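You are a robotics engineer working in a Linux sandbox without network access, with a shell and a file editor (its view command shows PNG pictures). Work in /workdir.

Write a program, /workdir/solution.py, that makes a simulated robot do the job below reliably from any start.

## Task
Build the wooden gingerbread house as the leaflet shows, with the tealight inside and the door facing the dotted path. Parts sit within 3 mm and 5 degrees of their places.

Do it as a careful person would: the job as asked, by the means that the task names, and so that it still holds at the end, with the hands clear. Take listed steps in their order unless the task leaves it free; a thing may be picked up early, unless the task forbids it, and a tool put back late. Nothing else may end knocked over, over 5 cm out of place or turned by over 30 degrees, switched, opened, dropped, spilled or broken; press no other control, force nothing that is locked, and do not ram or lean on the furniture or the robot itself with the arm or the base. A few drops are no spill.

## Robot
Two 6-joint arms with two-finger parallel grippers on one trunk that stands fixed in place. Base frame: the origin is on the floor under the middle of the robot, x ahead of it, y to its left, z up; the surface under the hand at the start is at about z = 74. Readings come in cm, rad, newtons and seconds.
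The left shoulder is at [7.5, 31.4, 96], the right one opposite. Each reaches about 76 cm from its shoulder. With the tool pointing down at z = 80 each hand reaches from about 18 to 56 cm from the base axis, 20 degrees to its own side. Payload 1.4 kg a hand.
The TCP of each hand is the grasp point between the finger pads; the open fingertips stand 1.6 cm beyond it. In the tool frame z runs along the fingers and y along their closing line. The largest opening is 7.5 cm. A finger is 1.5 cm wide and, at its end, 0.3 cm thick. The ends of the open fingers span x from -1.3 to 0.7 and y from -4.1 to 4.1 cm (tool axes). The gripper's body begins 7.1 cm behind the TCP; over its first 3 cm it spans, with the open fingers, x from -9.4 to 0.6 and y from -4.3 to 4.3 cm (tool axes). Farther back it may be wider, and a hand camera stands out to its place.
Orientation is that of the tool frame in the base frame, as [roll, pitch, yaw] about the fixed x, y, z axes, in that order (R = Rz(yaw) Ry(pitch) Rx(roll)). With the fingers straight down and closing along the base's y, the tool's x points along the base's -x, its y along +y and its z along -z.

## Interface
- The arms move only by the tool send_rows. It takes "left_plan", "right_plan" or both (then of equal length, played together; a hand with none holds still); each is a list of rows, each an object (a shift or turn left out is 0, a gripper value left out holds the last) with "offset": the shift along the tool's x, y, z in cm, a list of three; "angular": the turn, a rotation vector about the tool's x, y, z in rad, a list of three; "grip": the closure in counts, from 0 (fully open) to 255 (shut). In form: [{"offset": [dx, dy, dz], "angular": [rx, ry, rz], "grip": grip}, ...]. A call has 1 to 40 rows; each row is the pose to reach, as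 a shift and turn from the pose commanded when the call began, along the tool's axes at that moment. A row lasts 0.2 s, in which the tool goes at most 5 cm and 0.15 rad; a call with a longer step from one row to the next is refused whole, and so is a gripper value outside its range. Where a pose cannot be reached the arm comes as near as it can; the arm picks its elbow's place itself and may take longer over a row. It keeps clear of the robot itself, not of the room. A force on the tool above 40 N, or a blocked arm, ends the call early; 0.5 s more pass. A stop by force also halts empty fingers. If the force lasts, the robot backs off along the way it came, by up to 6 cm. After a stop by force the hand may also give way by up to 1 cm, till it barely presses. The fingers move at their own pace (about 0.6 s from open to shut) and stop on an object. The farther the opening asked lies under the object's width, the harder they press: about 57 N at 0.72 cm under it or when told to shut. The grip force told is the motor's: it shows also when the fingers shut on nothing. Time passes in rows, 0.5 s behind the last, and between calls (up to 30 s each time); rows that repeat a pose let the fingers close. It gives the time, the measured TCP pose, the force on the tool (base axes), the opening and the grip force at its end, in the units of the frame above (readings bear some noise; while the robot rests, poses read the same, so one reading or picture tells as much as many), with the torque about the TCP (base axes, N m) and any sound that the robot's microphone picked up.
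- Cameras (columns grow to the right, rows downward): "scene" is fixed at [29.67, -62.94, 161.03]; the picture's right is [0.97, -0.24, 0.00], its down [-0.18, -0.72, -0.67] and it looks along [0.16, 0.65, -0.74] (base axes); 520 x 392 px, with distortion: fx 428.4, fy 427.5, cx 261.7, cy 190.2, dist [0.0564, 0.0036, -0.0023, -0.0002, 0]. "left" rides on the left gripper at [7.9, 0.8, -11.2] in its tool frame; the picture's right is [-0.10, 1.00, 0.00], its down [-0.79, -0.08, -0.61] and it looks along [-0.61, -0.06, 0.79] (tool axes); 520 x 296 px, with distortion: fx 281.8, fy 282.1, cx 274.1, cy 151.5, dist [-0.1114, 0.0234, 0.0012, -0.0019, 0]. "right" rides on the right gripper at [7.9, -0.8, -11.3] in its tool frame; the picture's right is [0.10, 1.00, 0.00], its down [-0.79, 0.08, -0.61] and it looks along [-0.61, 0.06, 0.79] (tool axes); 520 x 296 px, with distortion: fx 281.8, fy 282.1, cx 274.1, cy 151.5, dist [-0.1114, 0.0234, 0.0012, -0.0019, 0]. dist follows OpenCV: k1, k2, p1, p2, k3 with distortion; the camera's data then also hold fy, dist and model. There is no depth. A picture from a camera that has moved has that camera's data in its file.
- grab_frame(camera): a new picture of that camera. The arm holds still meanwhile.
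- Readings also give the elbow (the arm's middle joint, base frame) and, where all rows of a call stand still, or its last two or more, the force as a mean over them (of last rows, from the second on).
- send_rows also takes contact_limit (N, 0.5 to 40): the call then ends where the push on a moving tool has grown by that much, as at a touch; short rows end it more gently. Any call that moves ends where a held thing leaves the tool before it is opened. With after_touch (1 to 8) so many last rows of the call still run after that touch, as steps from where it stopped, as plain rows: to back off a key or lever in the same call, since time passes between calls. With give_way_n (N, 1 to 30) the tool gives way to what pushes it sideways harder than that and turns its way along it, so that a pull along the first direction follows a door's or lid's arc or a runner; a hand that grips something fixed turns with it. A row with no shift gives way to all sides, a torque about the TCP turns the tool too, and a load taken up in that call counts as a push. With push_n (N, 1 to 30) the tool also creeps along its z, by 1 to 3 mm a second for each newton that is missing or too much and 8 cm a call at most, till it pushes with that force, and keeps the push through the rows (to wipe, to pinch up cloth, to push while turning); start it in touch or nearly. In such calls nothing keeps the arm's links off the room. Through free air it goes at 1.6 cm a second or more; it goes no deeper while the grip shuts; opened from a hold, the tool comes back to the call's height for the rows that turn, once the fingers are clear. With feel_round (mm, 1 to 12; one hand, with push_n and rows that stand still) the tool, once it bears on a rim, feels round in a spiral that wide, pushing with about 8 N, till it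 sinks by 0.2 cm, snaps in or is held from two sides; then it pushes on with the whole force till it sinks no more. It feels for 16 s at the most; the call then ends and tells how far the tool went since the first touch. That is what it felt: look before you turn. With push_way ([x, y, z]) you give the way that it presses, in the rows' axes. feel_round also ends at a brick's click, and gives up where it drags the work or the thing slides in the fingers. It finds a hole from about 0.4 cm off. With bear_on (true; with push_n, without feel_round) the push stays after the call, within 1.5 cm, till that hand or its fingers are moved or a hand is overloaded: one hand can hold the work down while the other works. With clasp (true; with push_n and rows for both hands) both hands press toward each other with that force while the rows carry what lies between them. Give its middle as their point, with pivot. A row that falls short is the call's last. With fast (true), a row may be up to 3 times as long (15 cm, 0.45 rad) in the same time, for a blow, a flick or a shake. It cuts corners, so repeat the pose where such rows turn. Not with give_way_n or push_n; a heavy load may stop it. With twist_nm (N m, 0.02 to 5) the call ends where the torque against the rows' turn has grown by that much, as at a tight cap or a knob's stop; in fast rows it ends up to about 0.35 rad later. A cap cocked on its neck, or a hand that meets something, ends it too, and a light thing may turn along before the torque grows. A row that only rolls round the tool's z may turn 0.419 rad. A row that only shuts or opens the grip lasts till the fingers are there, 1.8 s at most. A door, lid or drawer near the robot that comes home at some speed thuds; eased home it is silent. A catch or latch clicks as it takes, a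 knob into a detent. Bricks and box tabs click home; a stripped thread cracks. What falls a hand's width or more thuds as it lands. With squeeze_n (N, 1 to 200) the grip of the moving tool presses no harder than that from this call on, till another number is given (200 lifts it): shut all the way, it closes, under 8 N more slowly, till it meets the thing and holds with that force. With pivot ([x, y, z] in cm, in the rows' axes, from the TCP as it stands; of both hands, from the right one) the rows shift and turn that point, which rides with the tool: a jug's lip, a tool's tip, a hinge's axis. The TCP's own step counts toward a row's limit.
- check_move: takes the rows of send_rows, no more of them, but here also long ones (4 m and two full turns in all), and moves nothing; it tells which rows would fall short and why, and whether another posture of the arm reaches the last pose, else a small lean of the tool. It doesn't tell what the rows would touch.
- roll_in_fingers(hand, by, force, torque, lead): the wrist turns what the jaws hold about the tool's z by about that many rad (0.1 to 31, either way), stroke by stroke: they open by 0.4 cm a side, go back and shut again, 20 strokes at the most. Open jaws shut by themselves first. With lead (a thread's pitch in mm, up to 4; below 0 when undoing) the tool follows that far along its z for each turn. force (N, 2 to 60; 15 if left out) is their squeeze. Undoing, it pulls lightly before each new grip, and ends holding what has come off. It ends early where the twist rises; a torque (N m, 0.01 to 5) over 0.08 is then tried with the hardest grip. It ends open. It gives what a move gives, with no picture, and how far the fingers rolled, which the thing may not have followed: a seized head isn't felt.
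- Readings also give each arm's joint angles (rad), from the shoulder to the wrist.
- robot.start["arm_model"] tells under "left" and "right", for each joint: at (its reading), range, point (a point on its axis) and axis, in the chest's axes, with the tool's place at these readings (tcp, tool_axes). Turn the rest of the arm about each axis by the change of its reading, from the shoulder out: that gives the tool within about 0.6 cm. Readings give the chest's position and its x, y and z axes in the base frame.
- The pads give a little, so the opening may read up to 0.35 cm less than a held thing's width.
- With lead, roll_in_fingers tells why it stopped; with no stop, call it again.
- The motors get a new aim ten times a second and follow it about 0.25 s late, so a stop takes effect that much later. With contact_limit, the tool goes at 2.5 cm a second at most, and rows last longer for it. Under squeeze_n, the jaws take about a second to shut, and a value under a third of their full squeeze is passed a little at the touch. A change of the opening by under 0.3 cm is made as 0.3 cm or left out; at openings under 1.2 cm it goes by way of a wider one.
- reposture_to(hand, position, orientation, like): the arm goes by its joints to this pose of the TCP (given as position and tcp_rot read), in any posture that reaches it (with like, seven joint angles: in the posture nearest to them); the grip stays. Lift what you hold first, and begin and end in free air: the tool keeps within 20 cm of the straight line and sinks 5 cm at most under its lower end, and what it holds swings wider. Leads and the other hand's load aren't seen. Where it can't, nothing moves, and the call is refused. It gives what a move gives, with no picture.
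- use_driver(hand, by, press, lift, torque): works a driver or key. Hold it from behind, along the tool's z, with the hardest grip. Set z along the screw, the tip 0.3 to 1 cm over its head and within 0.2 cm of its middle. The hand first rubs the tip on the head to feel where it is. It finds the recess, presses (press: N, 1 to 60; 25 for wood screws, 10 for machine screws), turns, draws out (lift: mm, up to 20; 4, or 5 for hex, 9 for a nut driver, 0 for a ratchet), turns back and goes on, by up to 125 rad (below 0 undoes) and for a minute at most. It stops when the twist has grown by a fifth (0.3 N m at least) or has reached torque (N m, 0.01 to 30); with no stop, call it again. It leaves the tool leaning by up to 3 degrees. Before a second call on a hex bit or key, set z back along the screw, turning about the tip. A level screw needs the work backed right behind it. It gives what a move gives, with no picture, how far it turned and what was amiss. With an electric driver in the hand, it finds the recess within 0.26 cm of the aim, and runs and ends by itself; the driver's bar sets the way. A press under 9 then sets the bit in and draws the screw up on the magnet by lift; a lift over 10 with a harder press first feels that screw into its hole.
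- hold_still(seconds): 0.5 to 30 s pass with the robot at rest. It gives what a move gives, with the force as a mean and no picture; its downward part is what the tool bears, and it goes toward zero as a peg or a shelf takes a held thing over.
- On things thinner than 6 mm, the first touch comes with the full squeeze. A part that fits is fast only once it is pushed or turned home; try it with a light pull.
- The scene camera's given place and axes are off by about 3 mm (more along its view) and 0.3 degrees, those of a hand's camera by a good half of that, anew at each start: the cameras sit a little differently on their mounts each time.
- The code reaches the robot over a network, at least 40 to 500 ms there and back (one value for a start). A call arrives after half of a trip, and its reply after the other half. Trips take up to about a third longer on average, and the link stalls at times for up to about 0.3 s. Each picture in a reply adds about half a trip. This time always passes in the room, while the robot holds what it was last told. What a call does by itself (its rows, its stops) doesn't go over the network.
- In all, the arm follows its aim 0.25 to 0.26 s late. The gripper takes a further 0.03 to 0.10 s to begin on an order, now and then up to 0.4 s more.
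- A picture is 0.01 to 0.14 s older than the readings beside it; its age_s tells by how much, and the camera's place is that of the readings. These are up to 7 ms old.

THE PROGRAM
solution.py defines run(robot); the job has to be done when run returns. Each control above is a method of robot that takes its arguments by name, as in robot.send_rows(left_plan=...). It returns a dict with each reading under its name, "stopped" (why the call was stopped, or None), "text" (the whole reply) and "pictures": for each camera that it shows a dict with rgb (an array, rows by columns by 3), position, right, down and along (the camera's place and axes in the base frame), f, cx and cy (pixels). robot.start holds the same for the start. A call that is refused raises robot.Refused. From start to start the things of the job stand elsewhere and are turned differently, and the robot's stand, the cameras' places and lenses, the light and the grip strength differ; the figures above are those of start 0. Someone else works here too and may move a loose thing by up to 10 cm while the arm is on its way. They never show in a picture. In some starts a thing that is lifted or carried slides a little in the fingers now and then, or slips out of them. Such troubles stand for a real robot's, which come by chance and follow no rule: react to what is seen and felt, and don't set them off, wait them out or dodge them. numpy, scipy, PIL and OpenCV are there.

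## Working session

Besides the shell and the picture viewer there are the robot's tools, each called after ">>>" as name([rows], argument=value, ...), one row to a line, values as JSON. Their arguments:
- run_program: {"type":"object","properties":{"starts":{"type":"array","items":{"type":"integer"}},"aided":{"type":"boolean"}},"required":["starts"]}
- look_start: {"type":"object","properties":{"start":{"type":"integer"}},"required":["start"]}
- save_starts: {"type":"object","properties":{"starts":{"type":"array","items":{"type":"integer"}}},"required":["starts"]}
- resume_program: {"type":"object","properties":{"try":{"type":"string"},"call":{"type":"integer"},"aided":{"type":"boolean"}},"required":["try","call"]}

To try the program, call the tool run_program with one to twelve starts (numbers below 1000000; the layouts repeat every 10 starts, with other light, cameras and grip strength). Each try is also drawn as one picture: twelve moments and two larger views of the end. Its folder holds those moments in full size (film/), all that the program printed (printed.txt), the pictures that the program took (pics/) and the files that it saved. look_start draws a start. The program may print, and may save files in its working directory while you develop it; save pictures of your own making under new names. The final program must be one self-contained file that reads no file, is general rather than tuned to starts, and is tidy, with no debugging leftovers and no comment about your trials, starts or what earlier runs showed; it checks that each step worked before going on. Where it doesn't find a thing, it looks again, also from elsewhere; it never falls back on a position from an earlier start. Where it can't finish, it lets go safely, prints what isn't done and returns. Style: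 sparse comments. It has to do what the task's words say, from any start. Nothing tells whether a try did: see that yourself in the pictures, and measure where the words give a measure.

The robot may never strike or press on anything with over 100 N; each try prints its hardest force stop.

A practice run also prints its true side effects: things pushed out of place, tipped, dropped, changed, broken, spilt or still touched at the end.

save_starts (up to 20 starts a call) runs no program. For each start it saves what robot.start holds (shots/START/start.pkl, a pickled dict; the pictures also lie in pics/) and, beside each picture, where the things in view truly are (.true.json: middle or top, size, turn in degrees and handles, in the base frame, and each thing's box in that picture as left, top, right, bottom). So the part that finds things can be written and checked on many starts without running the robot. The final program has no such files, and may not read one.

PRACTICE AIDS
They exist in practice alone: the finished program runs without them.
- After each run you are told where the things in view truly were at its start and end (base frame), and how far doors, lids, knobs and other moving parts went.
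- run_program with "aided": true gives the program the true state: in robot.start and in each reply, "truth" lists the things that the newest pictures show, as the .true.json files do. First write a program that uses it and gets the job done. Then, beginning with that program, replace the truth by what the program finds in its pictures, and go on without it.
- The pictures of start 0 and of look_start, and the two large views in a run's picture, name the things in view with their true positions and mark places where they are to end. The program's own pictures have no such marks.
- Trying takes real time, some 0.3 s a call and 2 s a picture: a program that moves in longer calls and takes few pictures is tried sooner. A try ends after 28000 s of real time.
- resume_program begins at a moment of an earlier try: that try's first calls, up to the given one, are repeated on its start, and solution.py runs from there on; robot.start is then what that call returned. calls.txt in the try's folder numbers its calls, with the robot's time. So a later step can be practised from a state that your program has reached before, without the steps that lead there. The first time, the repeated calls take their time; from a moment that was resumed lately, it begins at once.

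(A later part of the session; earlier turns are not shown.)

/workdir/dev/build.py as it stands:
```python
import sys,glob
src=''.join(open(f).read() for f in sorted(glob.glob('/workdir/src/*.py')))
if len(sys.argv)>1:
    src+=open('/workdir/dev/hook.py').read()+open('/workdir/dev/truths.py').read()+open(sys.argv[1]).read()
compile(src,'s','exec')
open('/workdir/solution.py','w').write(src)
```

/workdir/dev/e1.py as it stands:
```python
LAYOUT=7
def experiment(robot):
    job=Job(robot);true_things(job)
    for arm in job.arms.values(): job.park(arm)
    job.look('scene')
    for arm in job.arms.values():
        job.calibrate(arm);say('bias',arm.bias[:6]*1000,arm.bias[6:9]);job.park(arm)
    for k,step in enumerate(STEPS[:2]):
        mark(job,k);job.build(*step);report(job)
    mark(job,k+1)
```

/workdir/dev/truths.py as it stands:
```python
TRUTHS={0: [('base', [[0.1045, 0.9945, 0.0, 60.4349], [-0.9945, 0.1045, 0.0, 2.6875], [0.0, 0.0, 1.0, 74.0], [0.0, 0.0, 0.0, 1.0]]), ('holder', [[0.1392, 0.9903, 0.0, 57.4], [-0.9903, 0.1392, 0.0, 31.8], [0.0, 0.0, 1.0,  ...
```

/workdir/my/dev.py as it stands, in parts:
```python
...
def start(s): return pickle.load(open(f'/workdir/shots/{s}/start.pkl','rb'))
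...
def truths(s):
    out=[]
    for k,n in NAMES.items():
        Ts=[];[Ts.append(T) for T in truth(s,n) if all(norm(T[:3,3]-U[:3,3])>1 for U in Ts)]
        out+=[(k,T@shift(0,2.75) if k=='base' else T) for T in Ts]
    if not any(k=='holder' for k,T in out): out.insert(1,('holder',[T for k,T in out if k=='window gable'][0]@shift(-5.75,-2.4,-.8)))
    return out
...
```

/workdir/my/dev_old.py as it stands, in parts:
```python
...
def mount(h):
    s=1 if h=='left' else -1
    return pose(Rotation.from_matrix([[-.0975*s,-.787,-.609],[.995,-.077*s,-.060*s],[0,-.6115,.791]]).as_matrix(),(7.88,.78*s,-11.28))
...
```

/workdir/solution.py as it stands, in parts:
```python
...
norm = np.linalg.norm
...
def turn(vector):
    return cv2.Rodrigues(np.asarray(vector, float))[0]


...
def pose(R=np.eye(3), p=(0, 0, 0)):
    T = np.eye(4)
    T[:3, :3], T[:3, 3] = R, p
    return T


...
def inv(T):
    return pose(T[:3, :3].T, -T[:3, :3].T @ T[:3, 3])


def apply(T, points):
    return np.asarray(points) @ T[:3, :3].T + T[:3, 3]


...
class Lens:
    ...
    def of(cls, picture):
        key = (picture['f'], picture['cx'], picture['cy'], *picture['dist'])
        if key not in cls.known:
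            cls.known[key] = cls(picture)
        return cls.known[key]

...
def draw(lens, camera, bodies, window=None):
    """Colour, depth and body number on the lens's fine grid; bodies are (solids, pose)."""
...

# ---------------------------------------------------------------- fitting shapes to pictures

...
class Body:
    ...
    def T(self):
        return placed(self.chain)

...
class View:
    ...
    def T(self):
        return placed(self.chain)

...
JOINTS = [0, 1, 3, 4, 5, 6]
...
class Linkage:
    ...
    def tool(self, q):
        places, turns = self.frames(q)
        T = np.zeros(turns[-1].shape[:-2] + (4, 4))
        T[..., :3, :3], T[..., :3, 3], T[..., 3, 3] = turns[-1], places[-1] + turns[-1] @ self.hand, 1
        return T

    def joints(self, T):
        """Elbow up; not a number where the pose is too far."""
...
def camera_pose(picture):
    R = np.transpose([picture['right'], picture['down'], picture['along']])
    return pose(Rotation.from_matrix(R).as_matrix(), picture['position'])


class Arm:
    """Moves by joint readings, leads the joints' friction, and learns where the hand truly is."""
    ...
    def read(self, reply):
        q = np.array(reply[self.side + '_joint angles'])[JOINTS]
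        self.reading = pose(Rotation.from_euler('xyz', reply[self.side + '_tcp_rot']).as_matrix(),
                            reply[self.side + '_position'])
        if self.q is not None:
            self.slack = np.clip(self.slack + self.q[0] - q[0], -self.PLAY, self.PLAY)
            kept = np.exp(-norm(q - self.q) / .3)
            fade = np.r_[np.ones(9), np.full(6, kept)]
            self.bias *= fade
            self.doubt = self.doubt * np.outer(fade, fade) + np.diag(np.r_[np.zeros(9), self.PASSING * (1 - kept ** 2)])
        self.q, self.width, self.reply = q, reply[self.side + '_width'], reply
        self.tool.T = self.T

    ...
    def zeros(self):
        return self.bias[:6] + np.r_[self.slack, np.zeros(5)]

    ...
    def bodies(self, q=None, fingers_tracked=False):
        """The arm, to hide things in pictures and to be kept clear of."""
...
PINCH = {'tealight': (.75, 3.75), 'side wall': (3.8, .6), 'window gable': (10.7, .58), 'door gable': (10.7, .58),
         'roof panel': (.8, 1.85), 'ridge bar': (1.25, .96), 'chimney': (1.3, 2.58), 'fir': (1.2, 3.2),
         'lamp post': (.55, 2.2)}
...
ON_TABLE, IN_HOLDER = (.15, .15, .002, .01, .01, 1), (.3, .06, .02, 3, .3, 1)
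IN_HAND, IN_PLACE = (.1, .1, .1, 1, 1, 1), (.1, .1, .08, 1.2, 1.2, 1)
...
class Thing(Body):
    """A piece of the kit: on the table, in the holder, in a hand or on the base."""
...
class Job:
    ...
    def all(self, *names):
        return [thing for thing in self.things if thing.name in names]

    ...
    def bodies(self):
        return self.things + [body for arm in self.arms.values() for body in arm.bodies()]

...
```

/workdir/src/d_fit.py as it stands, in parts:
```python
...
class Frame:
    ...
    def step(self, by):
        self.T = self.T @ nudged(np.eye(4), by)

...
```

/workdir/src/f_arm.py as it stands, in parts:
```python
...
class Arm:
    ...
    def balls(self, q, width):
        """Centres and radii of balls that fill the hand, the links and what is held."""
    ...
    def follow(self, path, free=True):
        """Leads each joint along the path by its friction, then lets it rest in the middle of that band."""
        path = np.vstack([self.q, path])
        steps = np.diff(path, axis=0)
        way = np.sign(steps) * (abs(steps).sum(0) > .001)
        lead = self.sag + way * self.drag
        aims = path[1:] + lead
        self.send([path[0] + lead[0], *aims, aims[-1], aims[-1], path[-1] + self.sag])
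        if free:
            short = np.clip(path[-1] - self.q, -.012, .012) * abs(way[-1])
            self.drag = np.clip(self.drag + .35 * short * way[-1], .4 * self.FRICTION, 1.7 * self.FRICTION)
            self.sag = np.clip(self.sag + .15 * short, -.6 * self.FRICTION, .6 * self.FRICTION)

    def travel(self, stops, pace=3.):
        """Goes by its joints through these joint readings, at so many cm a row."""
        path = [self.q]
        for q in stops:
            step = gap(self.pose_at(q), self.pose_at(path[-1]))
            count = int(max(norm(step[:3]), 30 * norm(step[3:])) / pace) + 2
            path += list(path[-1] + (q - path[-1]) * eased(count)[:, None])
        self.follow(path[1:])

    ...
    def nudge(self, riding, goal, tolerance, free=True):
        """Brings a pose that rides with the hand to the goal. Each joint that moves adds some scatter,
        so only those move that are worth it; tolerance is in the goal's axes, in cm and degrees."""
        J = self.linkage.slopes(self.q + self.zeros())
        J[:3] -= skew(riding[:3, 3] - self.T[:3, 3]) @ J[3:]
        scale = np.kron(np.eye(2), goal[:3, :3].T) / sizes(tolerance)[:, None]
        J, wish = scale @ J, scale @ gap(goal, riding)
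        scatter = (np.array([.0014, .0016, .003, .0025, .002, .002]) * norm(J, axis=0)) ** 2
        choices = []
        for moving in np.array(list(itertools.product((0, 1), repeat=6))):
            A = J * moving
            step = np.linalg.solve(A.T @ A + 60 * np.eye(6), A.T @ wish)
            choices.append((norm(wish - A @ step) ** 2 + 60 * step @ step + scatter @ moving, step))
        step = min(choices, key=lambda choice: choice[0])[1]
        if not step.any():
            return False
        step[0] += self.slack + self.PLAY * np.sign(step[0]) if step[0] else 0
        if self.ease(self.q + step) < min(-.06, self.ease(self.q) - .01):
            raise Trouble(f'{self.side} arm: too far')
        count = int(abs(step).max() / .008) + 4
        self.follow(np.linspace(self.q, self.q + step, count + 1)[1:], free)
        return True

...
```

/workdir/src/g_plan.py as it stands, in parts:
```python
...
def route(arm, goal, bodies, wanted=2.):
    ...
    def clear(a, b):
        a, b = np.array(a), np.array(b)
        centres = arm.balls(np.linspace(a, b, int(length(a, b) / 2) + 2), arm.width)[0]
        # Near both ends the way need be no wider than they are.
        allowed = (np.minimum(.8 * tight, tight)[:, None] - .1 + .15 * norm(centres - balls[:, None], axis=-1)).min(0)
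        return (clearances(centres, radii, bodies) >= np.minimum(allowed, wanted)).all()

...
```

```bash
cd /workdir; cat > dev/fake.py <<'EOF'
"""python dev/fake.py START : runs solution.py on a kinematic stand-in, in /tmp/fake"""
import sys,os,pickle
import numpy as np
S=int(sys.argv[1]);os.makedirs('/tmp/fake/pics',exist_ok=True);os.chdir('/tmp/fake')
G={};exec(compile(open('/workdir/solution.py').read(),'/workdir/solution.py','exec'),G)
exec(open('/workdir/dev/truths.py').read(),G)
G['LAYOUT']=S%10
globals().update({k:v for k,v in G.items() if not k.startswith('__')})
class Fake:
    class Refused(Exception): pass
    def __init__(s):
        s.start=pickle.load(open(f'/workdir/shots/{S}/start.pkl','rb'));s.r=dict(s.start);s.r.pop('pictures');s.n=0
        s.arms={};rng=np.random.default_rng(S)
        s.things=[Thing(n,np.array(T)) for n,T in TRUTHS[S%10]]
        for h in('left','right'):
            a=Arm.__new__(Arm);a.anchor=lambda:None;Arm.__init__(a,s,h);a.bias[:6]=rng.normal(size=6)*.025;a.bias[6:9]=-(a.T[:3,3]-a.linkage.tool(a.q)[:3,3])+rng.normal(size=3)*.4
            s.arms[h]=a;a.cmd=a.linkage.tool(a.q);a.tool.T=a.T
    def put(s,h,T):
        a=s.arms[h];a.cmd=T;q=a.linkage.joints(T);assert np.isfinite(q).all()
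        a.q=q;a.tool.T=a.T;full=np.zeros(7);full[JOINTS]=q;s.r[h+'_joint angles']=full.tolist();s.r[h+'_position']=T[:3,3].tolist();s.r[h+'_tcp_rot']=Rotation.from_matrix(T[:3,:3]).as_euler('xyz').tolist()
    def reposture_to(s,hand,position,orientation,like=None):
        s.n+=1;s.put(hand,pose(Rotation.from_euler('xyz',orientation).as_matrix(),position));return dict(s.r)
    def send_rows(s,left_plan=None,right_plan=None,**k):
        s.n+=1
        for h,rows in(('left',left_plan),('right',right_plan)):
            if not rows: continue
            a=s.arms[h];assert len(rows)<=40;r=rows[-1];s.put(h,a.cmd@pose(turn(r['angular']),r['offset']))
            if 'grip' in r:
                w=7.5*(1-r['grip']/255)
                if a.held and w>a.width: a.held.put(None,ON_TABLE);a.held=None
                for t in s.things:
                    if t.name in PINCH and w<.3 and norm(apply(t.T,(0,0,PINCH[t.name][0]))-apply(a.T,(0,0,1.35)))<2.2:
                        a.held=t;t.put(a.tool,IN_HAND);w=PINCH[t.name][1]-.1
                a.width=s.r[h+'_width']=w
        return dict(s.r)
    def hold_still(s,seconds): s.n+=1;return dict(s.r)
    def grab_frame(s,camera):
        s.n+=1;p=dict(s.start['pictures'][camera]);T=camera_pose(p) if camera=='scene' else s.arms[camera].T@s.arms[camera].mount.T
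        c=draw(Lens.of(p),T,[(b.solids,b.T) for b in s.things+[b for a in s.arms.values() for b in a.bodies()]])[0]
        p['rgb']=np.clip(cv2.resize(cv2.GaussianBlur(c,(0,0),1.3),None,fx=.5,fy=.5,interpolation=cv2.INTER_AREA)+np.random.normal(size=p['rgb'].shape)*3,0,255).astype(np.uint8)
        cv2.imwrite(f'pics/{s.n:03d}_{camera}.png',p['rgb'][:,:,::-1]);return dict(pictures={camera:p})
f=Fake();G['run'](f)
for t in f.things: print(t.name,np.round((inv(f.things[0].T)@t.T)[:3,3],2))
EOF
export OMP_NUM_THREADS=1 OPENBLAS_NUM_THREADS=1; time python dev/fake.py 7; cat /tmp/fake/log.txt | cut -c1-220
```

```text
step 0 call 19 t 6
, in experiment
    mark(job,k);job.build(*step);report(job)
                ~~~~~~~~~^^^^^^^
  File "/workdir/solution.py", line 1290, in build
    cameras = self.insert(arm, part, place, depth)
  File "/workdir/solution.py", line 1349, in new
    r = old(self, *a, **k)
  File "/workdir/solution.py", line 1263, in insert
    self.go(arm, arm.joints_for(seat(depth + 1.5) @ inv(part.frame.T)))
    ~~~~~~~^^^^^^^^^^^^^^^^^^^^^^^^^^^^^^^^^^^^^^^^^^^^^^^^^^^^^^^^^^^^
  File "/workdir/solution.py", line 1147, in go
    raise Trouble(f'{arm.side} arm: no clear way')
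Trouble: right arm: no clear way

calls 32 t 14
base [0. 0. 0.]
holder [-25.15   5.41   0.  ]
tealight [-14.56  -6.49   1.53]
side wall [-31.22   3.7    0.8 ]
side wall [-19.69   2.41   0.8 ]
window gable [-19.17   7.12   0.8 ]
door gable [-30.6    8.52   0.8 ]
roof panel [17.32 -3.65  0.  ]
roof panel [30.17 -6.32  0.  ]
ridge bar [18.65 11.58  0.  ]
chimney [29.   20.46  0.  ]
fir [-21.74 -11.73   0.  ]
fir [-25.07  -4.59   0.  ]
lamp post [-27.69 -14.74   0.  ]
    0 c3      travel left 1 to [ 21.59  52.14 102.07] qerr [ 0  0 -3 -1  0  0]
    0 c4      travel right 1 to [ 21.61 -52.14 102.07] qerr [ 0  0 -3 -1  0  0]
    1 c5      look scene baseb:265/265 holdh:145/145 roofp:209/209 roofp:177/180 ridgb:80/80 chimc:44/44 |  | base [-0.01 0.01
    1 c6      travel left 1 to [ 31.51  18.29 100.06] qerr [ 0  0 -3 -1  0  0]
    2 c7      look left baseb:292/292 holdh:205/205 tealt:66/66 sidew:142/142 sidew:49/49 doorg:257/257 roofp:83/83 roofp:139/139 firf:59/59 firf:63/63 | l[-0.10 -0.34 0.12 0.7 -1.2 1.6] | base [0.01 -0.00
    2 c8      travel left 1 to [36.87 15.59 94.07] qerr [ 0  0 -2 -1  0  0]
    3 c9      look left baseb:289/289 holdh:182/182 tealt:88/88 sidew:109/109 sidew:196/196 windg:213/213 doorg:313/313 roofp:160/160 roofp:153/153 | l[0.05 -0.01 -0.01 -0.0 0.1 0.1] | base [-0.00 0.00
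    3 c10     travel left 1 to [35.93 27.2  96.04] qerr [ 0  0 -2 -1  0  0]
    4 c11     look left baseb:272/272 holdh:220/220 tealt:65/65 sidew:159/159 sidew:62/62 windg:84/84 doorg:249/249 roofp:58/58 ridgb:42/42 firf:73/73 firf:62/62 lampp:78/78 | l[0.17 0.27 -0.01 -0.1 -0.2 -0.3] | base [0.
    4 c11   bias [  2.45  15.71 -16.61 -20.51 -11.52 -23.18] [-0.81  0.23 -0.05]
    4 c12     travel left 1 to [ 21.53  52.15 102.02] qerr [ 0  0 -2 -1  0  0]
    4 c13     travel right 1 to [ 31.53 -18.28 100.06] qerr [ 0  0 -3 -1  0  0]
    4 c14     look right baseb:294/294 roofp:288/288 roofp:303/303 ridgb:44/44 firf:55/55 lampp:52/52 | r[0.08 -0.41 0.21 -1.2 1.4 0.7] | base [-0.02 0.00
    5 c15     travel right 1 to [ 36.89 -15.58  94.06] qerr [ 0  0 -2 -1  0  0]
    5 c16     look right baseb:293/293 tealt:60/60 roofp:304/304 ridgb:157/157 chimc:66/66 firf:69/69 lampp:72/72 | r[0.04 -0.01 -0.00 -0.0 0.1 -0.0] | base [0.01 0.00 
    6 c17     travel right 1 to [ 35.95 -27.2   96.04] qerr [ 0  0 -2 -1  0  0]
    6 c18     look right baseb:274/274 holdh:51/51 roofp:290/290 roofp:315/315 ridgb:41/41 chimc:47/47 firf:48/48 | r[0.10 -0.21 -0.03 0.0 -0.1 0.3] | base [-0.02 -0.0
    6 c18   bias [-14.66  21.34  -2.8    5.27 -23.22  -0.24] [ 0.1  -0.43  0.26]
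    6 c19     travel right 1 to [ 21.55 -52.15 102.02] qerr [ 0  0 -2 -1  0  0]
    6 c19   STEP 0
    7 c19   PICK right tealight [45.5  14.89 74.  ] tool z [ 0.7   0.1  -0.71]
    7 c20     jaws right 5.35 -> 5.352941176470589 0.0
    7 c21     travel right 2 to [40.05 13.93 81.27] qerr [ 0  0 -1  0  0  0]
    8 c22     look right baseb:320/320 holdh:206/206 tealt:126/126 sidew:140/140 sidew:170/170 windg:208/208 firf:161/161 firf:84/84 | r[-0.14 -0.02 -0.06 -0.0 -0.0 -0.1] | base [0.02 -0.02
    8 c23       slide [-0.37 -0.22 -3.40 0.1 -0.1 0.2] -> [0.12 0.28 -0.17 -0.3 -0.1 -0.2] F [0.0, -1.4, -0.9]
    8 c23         (read) [0.12 0.28 -0.17 -0.3 -0.1 -0.2] 
    8 c24         (read) [-0.07 0.03 -0.03 -0.1 -0.1 -0.6] ok
    8 c25     look right baseb:311/311 holdh:174/174 tealt:147/147 sidew:153/153 sidew:162/162 windg:233/233 firf:218/218 firf:108/108 | r[-0.13 -0.19 0.10 0.2 0.0 0.1] | base [-0.06 -0.0
    8 c25       off [-0.24 -0.22 0.12 0.1 -0.1 -0.4] 
    8 c25         (read) [-0.24 -0.22 0.12 0.1 -0.1 -0.4] 
    8 c26         (read) [-0.06 0.04 0.05 -0.9 0.6 -1.0] ok
    9 c27     look right baseb:302/302 holdh:167/167 tealt:151/151 sidew:143/143 sidew:190/190 windg:238/238 firf:219/219 firf:106/106 | r[-0.02 -0.02 0.01 0.0 0.0 0.0] | base [-0.01 -0.0
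    9 c27       off [-0.06 0.03 0.06 -0.9 0.6 -1.0] ok
    9 c28       slide [-0.06 0.03 -3.44 -0.9 0.6 -1.0] -> [-0.03 0.05 -0.01 -0.1 -0.1 0.0] F [0.0, -1.4, -0.9]
    9 c28         (read) [-0.03 0.05 -0.01 -0.1 -0.1 0.0] ok
   10 c29     look right baseb:317/317 holdh:139/139 tealt:167/167 sidew:101/101 sidew:189/189 windg:246/246 firf:293/293 firf:122/122 | r[-0.02 -0.02 0.00 0.0 0.0 0.0] | base [-0.01 -0.0
   10 c29       off [-0.05 0.03 -0.01 -0.1 -0.0 0.0] ok
   10 c30     jaws right 0 -> 3.65 0.0
   10 c31       slide [1.06 -0.00 1.06 0.0 0.0 0.0] -> [-0.03 0.03 -0.01 -0.0 -0.0 0.0] F [0.0, -1.4, -0.9]
   11 c32     look right baseb:312/312 holdh:122/122 tealt:163/163 sidew:149/149 sidew:152/152 windg:221/221 doorg:61/61 firf:280/280 firf:141/141 | r[-0.01 -0.00 -0.00 0.0 0.0 0.0] | base [-0.00 -0.0 | held[-0.00 -0.00 
   11 c32   INSERT tealight
   11 c32       part [-14.56 -6.48 -0.07 0.1 0.1 -36.1]
   14 c32   Traceback (most recent call last):
  File "/workdir/solution.py", line 1391, in run
    try: experiment(PROXY)
         ~~~~~~~~~~^^^^^^^
  File "/workdir/solution.py", line 1403, in experiment
    mark(job,k);job.build(*step);report(job)
                ~~~~~~~~~^^^^^^^
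  File "/workdir/solution.py", line 1290, in build
    cameras = self.insert(arm, part, place, depth)
  File "/workdir/solution.py", line 1349, in new
    r = old(self, *a, **k)
  File "/workdir/solution.py", line 1263, in insert
    self.go(arm, arm.joints_for(seat(depth + 1.5) @ inv(part.frame.T)))
    ~~~~~~~^^^^^^^^^^^^^^^^^^^^^^^^^^^^^^^^^^^^^^^^^^^^^^^^^^^^^^^^^^^^
  File "/workdir/solution.py", line 1147, in go
    raise Trouble(f'{arm.side} arm: no clear way')
Trouble: right arm: no clear way

real	0m14.605s
user	0m13.372s
sys	0m0.269s
```

```bash
cd /workdir; python - <<'EOF'
p='src/g_plan.py';s=open(p).read()
s=s.replace('''        allowed = (np.minimum(.8 * tight, tight)[:, None] - .1 + .15 * norm(centres - balls[:, None], axis=-1)).min(0)
''','''        beyond = np.maximum(norm(centres - balls[:, None], axis=-1) - 4, 0)
        allowed = (np.minimum(.7 * tight, tight)[:, None] - .1 + .2 * beyond).min(0)
''')
open(p,'w').write(s)
p='src/f_arm.py';s=open(p).read()
s=s.replace("30 * norm(step[3:])) / pace) + 2","30 * norm(step[3:])) / pace) + 5")
open(p,'w').write(s)
EOF
sed -i 's/STEPS\[:2\]/STEPS[:NSTEP]/; s/^LAYOUT=7/LAYOUT=7;NSTEP=12/' dev/e1.py; python dev/build.py dev/e1.py
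export OMP_NUM_THREADS=1 OPENBLAS_NUM_THREADS=1; time python dev/fake.py 7; grep -v "read\|look\|slide" /tmp/fake/log.txt | cut -c1-200 | head -150
```

```text
step 0 call 19 t 5
step 1 call 46 t 14
step 2 call 80 t 27
step 3 call 113 t 40
step 4 call 146 t 48
step 5 call 185 t 59
step 6 call 213 t 72
Traceback (most recent call last):
  File "/workdir/solution.py", line 1392, in run
    try: experiment(PROXY)
         ~~~~~~~~~~^^^^^^^
  File "/workdir/solution.py", line 1404, in experiment
    mark(job,k);job.build(*step);report(job)
                ~~~~~~~~~^^^^^^^
  File "/workdir/solution.py", line 1289, in build
    raise Trouble(f'no hand reaches both the {name} and its place')
Trouble: no hand reaches both the roof panel and its place

calls 213 t 73
base [0. 0. 0.]
holder [-25.15   5.41   0.  ]
tealight [-0.01  0.02  1.47]
side wall [4.51 0.02 1.42]
side wall [-4.48  0.01  1.41]
window gable [0.   5.01 1.4 ]
door gable [ 0.  -5.   1.4]
roof panel [ 3.38 -0.03  8.96]
roof panel [30.17 -6.32  0.  ]
ridge bar [18.65 11.58  0.  ]
chimney [29.   20.46  0.  ]
fir [-21.74 -11.73   0.  ]
fir [-25.07  -4.59   0.  ]
lamp post [-27.69 -14.74   0.  ]
    0 c3      travel left 1 to [ 21.59  52.14 102.07] qerr [ 0  0 -3 -1  0  0]
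    0 c4      travel right 1 to [ 21.61 -52.14 102.07] qerr [ 0  0 -3 -1  0  0]
    1 c6      travel left 1 to [ 31.51  18.29 100.06] qerr [ 0  0 -3 -1  0  0]
    2 c8      travel left 1 to [36.87 15.59 94.07] qerr [ 0  0 -2 -1  0  0]
    2 c10     travel left 1 to [35.93 27.21 96.03] qerr [ 0  0 -2 -1  0  0]
    3 c11   bias [  2.28  15.57 -16.75 -20.32 -11.49 -23.39] [-0.82  0.22 -0.06]
    3 c12     travel left 1 to [ 21.53  52.15 102.02] qerr [ 0  0 -2 -1  0  0]
    3 c13     travel right 1 to [ 31.53 -18.28 100.06] qerr [ 0  0 -3 -1  0  0]
    4 c15     travel right 1 to [ 36.89 -15.58  94.06] qerr [ 0  0 -2 -1  0  0]
    4 c17     travel right 1 to [ 35.95 -27.2   96.04] qerr [ 0  0 -2 -1  0  0]
    5 c18   bias [-14.55  20.85  -2.77   5.45 -23.26  -0.12] [ 0.1  -0.44  0.24]
    5 c19     travel right 1 to [ 21.55 -52.15 102.02] qerr [ 0  0 -2 -1  0  0]
    5 c19   STEP 0
    5 c19   PICK right tealight [45.51 14.9  74.  ] tool z [ 0.7   0.1  -0.71]
    5 c20     jaws right 5.35 -> 5.352941176470589 0.0
    5 c21     travel right 2 to [40.06 13.93 81.27] qerr [ 0  0 -1  0  0  0]
    6 c25       off [-0.24 -0.22 0.12 0.1 -0.1 -0.4] 
    7 c27       off [-0.06 0.03 0.06 -0.9 0.6 -1.0] ok
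    7 c29       off [-0.05 0.04 -0.01 -0.1 -0.0 0.0] ok
    7 c30     jaws right 0 -> 3.65 0.0
    8 c32   INSERT tealight
    8 c32       part [-14.56 -6.49 -0.07 0.1 0.1 -36.1]
    8 c33     travel right 3 to [51.06 -0.18 79.98] qerr [ 0  0 -1  0  0  0]
   10 c34     travel left 2 to [44.13 13.85 80.46] qerr [ 0  0 -1  0  0  0]
   10 c34     watcher left [38.14 24.11 87.44] [ 0.45 -0.76 -0.47]
   11 c36       part [-0.01 0.00 2.07 -0.0 0.0 -0.0]
   12 c39       part [-0.02 0.02 0.93 -0.0 0.0 -0.0]
   12 c39       off [-0.02 0.02 0.03 -0.0 0.0 -0.0] ok
   13 c42       part [-0.01 0.02 -0.13 0.1 0.1 -0.0]
   13 c43     jaws right 5.35 -> 5.352941176470589 0.0
   14 c46      built tealight [-0.01 0.03 -0.13 0.1 0.0 -0.0]
   14 c46   STEP 1
   15 c46   PICK left side wall [55.89 31.49 74.8 ] tool z [ 0.11  0.56 -0.82]
   15 c47     jaws left 2.2 -> 2.205882352941176 0.0
   16 c48     travel left 2 to [54.88 26.62 85.97] qerr [ 0  0 -1  0  0  0]
   16 c51       off [-0.04 -0.04 -0.00 0.0 0.1 -0.0] ok
   17 c53       off [-0.01 -0.04 -0.01 0.0 0.0 0.0] ok
   17 c54     jaws left 0 -> 0.5 0.0
   17 c56   INSERT side wall
   17 c56       part [3.75 35.57 1.82 -0.0 -0.0 82.7]
   19 c57     travel right 2 to [ 21.52 -52.12 102.01] qerr [ 0  0 -1  0  0  0]
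   19 c58     travel left 3 to [51.17 -3.74 88.55] qerr [ 0  0 -1  0  0  0]
   21 c59     travel right 1 to [ 56.83 -19.28  83.38] qerr [0 0 0 0 0 0]
   21 c59     watcher right [ 59.02 -32.07  88.  ] [-0.18  0.94 -0.3 ]
   22 c61       part [0.11 0.20 7.53 -0.1 -0.1 0.3]
   22 c64       part [0.02 -0.02 6.37 0.0 -0.0 0.0]
   22 c64       off [0.02 -0.02 0.02 0.0 -0.0 0.0] ok
   23 c67       part [0.02 -0.02 5.32 -0.0 -0.0 0.0]
   24 c70       part [0.02 -0.02 3.34 -0.0 -0.0 0.0]
   25 c73       part [0.02 -0.02 1.36 -0.1 -0.0 0.0]
   26 c76       part [0.02 -0.02 -0.18 -0.0 -0.0 0.0]
   26 c77     jaws left 2.2 -> 2.205882352941176 0.0
   27 c80      built tealight [0.01 -0.05 -0.07 0.0 -0.1 -0.0]
   27 c80      built side wall [0.02 -0.02 -0.18 -0.0 -0.1 -0.0]
   27 c80   STEP 2
   28 c80   PICK left side wall [54.44 19.93 74.8 ] tool z [-0.05 -0.57 -0.82]
   28 c81     jaws left 2.2 -> 2.205882352941176 0.0
   28 c82     travel left 2 to [54.7  24.31 85.96] qerr [0 0 0 0 0 0]
   29 c86       off [-0.18 0.03 0.10 0.1 -0.0 0.2] ok
   30 c88       off [-0.03 0.02 0.01 0.0 -0.0 -0.0] ok
   30 c89     jaws left 0 -> 0.5 0.0
   30 c91   INSERT side wall
   30 c91       part [2.42 15.22 1.80 0.2 0.1 -97.0]
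   31 c92     travel left 2 to [51.13  4.66 88.53] qerr [0 0 0 0 0 0]
   33 c92     watcher right [ 59.04 -31.8   88.  ] [-0.19  0.94 -0.3 ]
   34 c94       part [-0.02 0.02 7.49 -0.0 -0.1 -0.1]
   34 c97       part [0.01 -0.01 6.36 -0.0 -0.0 0.0]
   34 c97       off [0.01 -0.01 0.01 -0.0 -0.0 0.0] ok
   35 c100      part [0.01 -0.01 5.31 -0.0 -0.0 -0.0]
   36 c103      part [0.01 -0.00 3.32 0.0 -0.0 0.0]
   37 c106      part [0.01 -0.00 1.32 0.1 -0.0 -0.0]
   39 c109      part [0.01 -0.01 -0.19 0.0 -0.0 0.0]
   39 c110    jaws left 2.2 -> 2.205882352941176 0.0
   40 c113     built tealight [-0.03 -0.05 -0.07 0.1 -0.1 -0.0]
   40 c113     built side wall [0.02 -0.01 -0.18 0.0 -0.1 -0.0]
   40 c113     built side wall [-0.01 -0.01 -0.19 -0.0 -0.1 0.0]
   40 c113  STEP 3
   40 c113  PICK left window gable [59.15 19.34 74.8 ] tool z [ 0.7  -0.1  -0.71]
   40 c114    jaws left 2.18 -> 2.176470588235294 0.0
   40 c115    travel left 1 to [53.35 19.86 91.99] qerr [0 0 0 0 0 0]
   40 c118      off [-0.03 0.01 0.00 -0.0 0.0 -0.0] ok
   41 c120      off [-0.02 0.01 -0.00 0.0 0.0 0.0] ok
   41 c121    jaws left 0 -> 0.48 0.0
   41 c123  INSERT window gable
   41 c123      part [-19.17 2.09 1.80 -0.0 0.0 -6.9]
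   41 c124    travel left 2 to [55.98  0.36 95.35] qerr [0 0 0 0 0 0]
   43 c125    travel right 1 to [ 47.1  -18.72  88.15] qerr [0 0 0 0 0 0]
   43 c125    watcher right [ 40.14 -28.47  94.94] [ 0.5   0.74 -0.46]
   44 c127      part [-0.13 0.12 7.52 -0.0 -0.1 0.0]
   45 c130      part [0.02 -0.01 6.36 0.0 -0.0 -0.0]
   45 c130      off [0.02 -0.01 0.01 0.0 -0.0 -0.0] ok
   46 c133      part [0.02 -0.00 5.31 0.0 0.0 -0.0]
   46 c136      part [0.04 -0.02 3.33 0.0 0.0 -0.1]
   47 c139      part [0.02 -0.00 1.33 0.0 -0.0 0.0]
   48 c142      part [0.00 0.00 -0.19 -0.0 0.0 -0.0]
   48 c143    jaws left 2.18 -> 2.176470588235294 0.0
   48 c146     built tealight [0.00 0.00 0.00 0.0 -0.0 -0.0]
   48 c146     built side wall [-0.02 -0.02 -0.13 -0.1 0.6 -0.1]
   48 c146     built side wall [-0.04 -0.02 -0.10 0.1 0.6 0.0]
   48 c146     built window gable [0.00 0.00 -0.19 -0.0 -0.0 -0.0]
   48 c146  STEP 4
   48 c146  PICK left door gable [60.75 30.67 74.8 ] tool z [ 0.45 -0.06 -0.89]
   48 c147    jaws left 2.18 -> 2.176470588235294 0.0
   48 c148    travel left 1 to [57.1  30.91 93.39] qerr [0 0 0 0 0 0]
   49 c152      off [-0.04 -0.10 -0.00 0.5 -0.1 -0.0] 
   49 c154      off [-0.02 0.00 -0.01 0.1 -0.1 0.0] ok
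   49 c157      off [-0.05 -0.18 0.00 0.7 -0.1 0.0] 
   50 c159      off [-0.03 0.00 -0.00 0.0 0.0 0.0] ok
   50 c160    jaws left 0 -> 0.48 0.0
   50 c162  INSERT door gable
   50 c162      part [-30.62 13.46 1.80 0.0 -0.0 -6.9]
   50 c163    travel left 2 to [46.28  0.44 95.49] qerr [0 0 0 0 0 0]
   52 c164    travel right 1 to [ 45.62 -14.99  83.31] qerr [0 0 0 0 0 0]
   52 c164    watcher right [ 46.75 -27.89  87.98] [-0.06  0.95 -0.3 ]
   53 c166      part [-0.06 -0.00 7.50 -0.0 0.1 -0.1]
   54 c169      part [0.00 -0.00 6.35 0.0 -0.0 0.0]
   54 c169      off [0.00 -0.00 0.00 0.0 -0.0 0.0] ok
   55 c172      part [-0.00 0.00 5.30 0.0 -0.0 -0.0]
   56 c175      part [-0.01 0.00 3.29 0.0 -0.0 -0.0]
   57 c178      part [-0.00 0.00 1.30 -0.0 -0.0 -0.0]
   58 c181      part [0.00 -0.00 -0.20 -0.0 -0.0 -0.0]
   58 c182    jaws left 2.18 -> 2.176470588235294 0.0
   59 c185     built tealight [0.00 0.00 0.00 0.0 -0.0 -0.0]
   59 c185     built side wall [0.04 -0.01 -0.14 -0.0 -0.3 0.1]
   59 c185     built side wall [0.01 -0.01 -0.15 0.1 -0.2 0.0]
   59 c185     built window gable [0.00 -0.05 -0.10 0.8 -0.0 0.0]
   59 c185     built door gable [0.00 0.00 -0.20 0.0 -0.0 -0.0]
   59 c185  STEP 5
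   59 c185  PICK right roof panel [ 47.78 -16.95  74.  ] tool z [ 0.  0. -1.]
   59 c186    jaws right 3.45 -> 3.4411764705882355 0.0
   60 c187    travel right 1 to [ 47.94 -17.39  83.36] qerr [0 0 0 0 0 0]
   60 c190      off [0.00 0.01 0.00 -0.0 -0.0 -0.0] ok
   61 c192      off [0.00 0.01 -0.00 -0.0 0.0 -0.0] ok
   61 c193    jaws right 0 -> 1.75 0.0
   62 c195  INSERT roof panel
   62 c195      part [15.56 -3.64 2.94 1.4 -40.0 -3.9]
   64 c196    travel left 1 to [ 21.62  52.02 102.  ] qerr [0 0 0 0 0 0]
   65 c197    travel right 2 to [51.68 -6.62 86.98] qerr [0 0 0 0 0 0]
   66 c198    travel left 1 to [40.78  4.88 90.9 ] qerr [0 0 0 0 0 0]
   66 c198    watcher left [34.   13.09 99.63] [ 0.52 -0.6  -0.6 ]
   68 c200      part [-0.07 0.02 2.67 -0.3 -0.0 0.5]
   69 c203      part [-0.01 -0.01 1.46 -0.0 0.0 -0.1]
   69 c203      off [-0.01 -0.01 0.01 -0.0 0.0 -0.1] ok
   70 c206      part [-0.02 0.01 0.40 -0.0 -0.0 -0.2]
   71 c209      part [0.04 0.03 -0.21 0.2 -0.0 0.5]
   71 c210    jaws right 3.45 -> 3.4411764705882355 0.0
   72 c213     built tealight [-0.01 -0.02 -0.01 -0.0 -0.1 -0.0]
   72 c213     built side wall [-0.00 0.00 -0.00 -0.0 -0.0 0.0]
   72 c213     built side wall [0.00 -0.02 -0.12 -0.1 0.1 -0.1]
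   72 c213     built window gable [0.02 -0.01 -0.10 0.2 0.0 -0.0]
real	1m13.312s
user	1m10.648s
sys	0m0.869s
```

```bash
cd /workdir; python - <<'EOF'
p='src/f_arm.py';s=open(p).read()
s=s.replace('''        step[0] += self.slack + self.PLAY * np.sign(step[0]) if step[0] else 0
''','')
s=s.replace('''        lead = self.sag + way * self.drag
''','''        path[1:, 0] += abs(way[:, 0]) * self.slack + way[:, 0] * self.PLAY
        lead = self.sag + way * self.drag
''')
open(p,'w').write(s)
EOF
sed -i 's/NSTEP=12/NSTEP=3/' dev/e1.py; python dev/build.py dev/e1.py
```

```text
(no output)
```

>>> run_program(starts=[7], aided=true)

```text
start 7: the program ran to its end; ended at 420 s after 185 calls; force stops 0; side effects: none; picture: runs/012_start7/film.png
truly, at the start (base frame, cm): snowy house base middle [49.0, 0.3, 77.8], turned -91.0 degrees; door gable middle [60.8, 30.7, 81.0], turned -98.0 degrees; window gable middle [59.2, 19.3, 81.0], turned -98.0 degrees; side wall middle [56.0, 31.4, 77.9], turned -98.0 degrees; side wall middle [54.5, 19.9, 77.9], turned -98.0 degrees; roof panel middle [47.8, -17.0, 75.2], turned -95.0 degrees; roof panel middle [44.9, -29.8, 75.2], turned -95.0 degrees; ridge bar middle [63.0, -18.6, 75.2], turned -14.0 degrees; chimney middle [71.7, -29.1, 75.6], turned -73.0 degrees; battery tealight middle [45.5, 14.9, 75.8], turned -112.0 degrees; wooden fir middle [40.4, 22.2, 77.1], turned -53.0 degrees; wooden fir middle [47.6, 25.4, 77.1], turned -65.0 degrees; striped lamp post middle [37.5, 28.2, 77.1], turned -89.0 degrees
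truly, at the end (base frame, cm): snowy house base middle [49.1, 0.4, 77.8], turned -91.0 degrees; door gable middle [60.7, 30.8, 81.0], turned -97.0 degrees; window gable middle [59.3, 19.3, 81.0], turned -97.0 degrees; side wall middle [51.7, -4.2, 78.7], turned 179.0 degrees; side wall middle [51.9, 4.8, 78.7], turned -1.0 degrees; roof panel middle [47.8, -17.0, 75.2], turned -95.0 degrees; roof panel middle [44.9, -29.8, 75.2], turned -95.0 degrees; ridge bar middle [63.0, -18.6, 75.2], turned -14.0 degrees; chimney middle [71.7, -29.1, 75.6], turned -73.0 degrees; battery tealight middle [51.7, 0.3, 77.4], turned -79.0 degrees; slotted wall holder middle [57.6, 25.3, 75.1], turned -97.0 degrees; house leaflet middle [81.7, -1.8, 87.3], turned -82.0 degrees
step 0 call 19 t 25
step 1 call 77 t 108
step 2 call 125 t 183
step 3 call 185 t 265
calls 185 t 265
```

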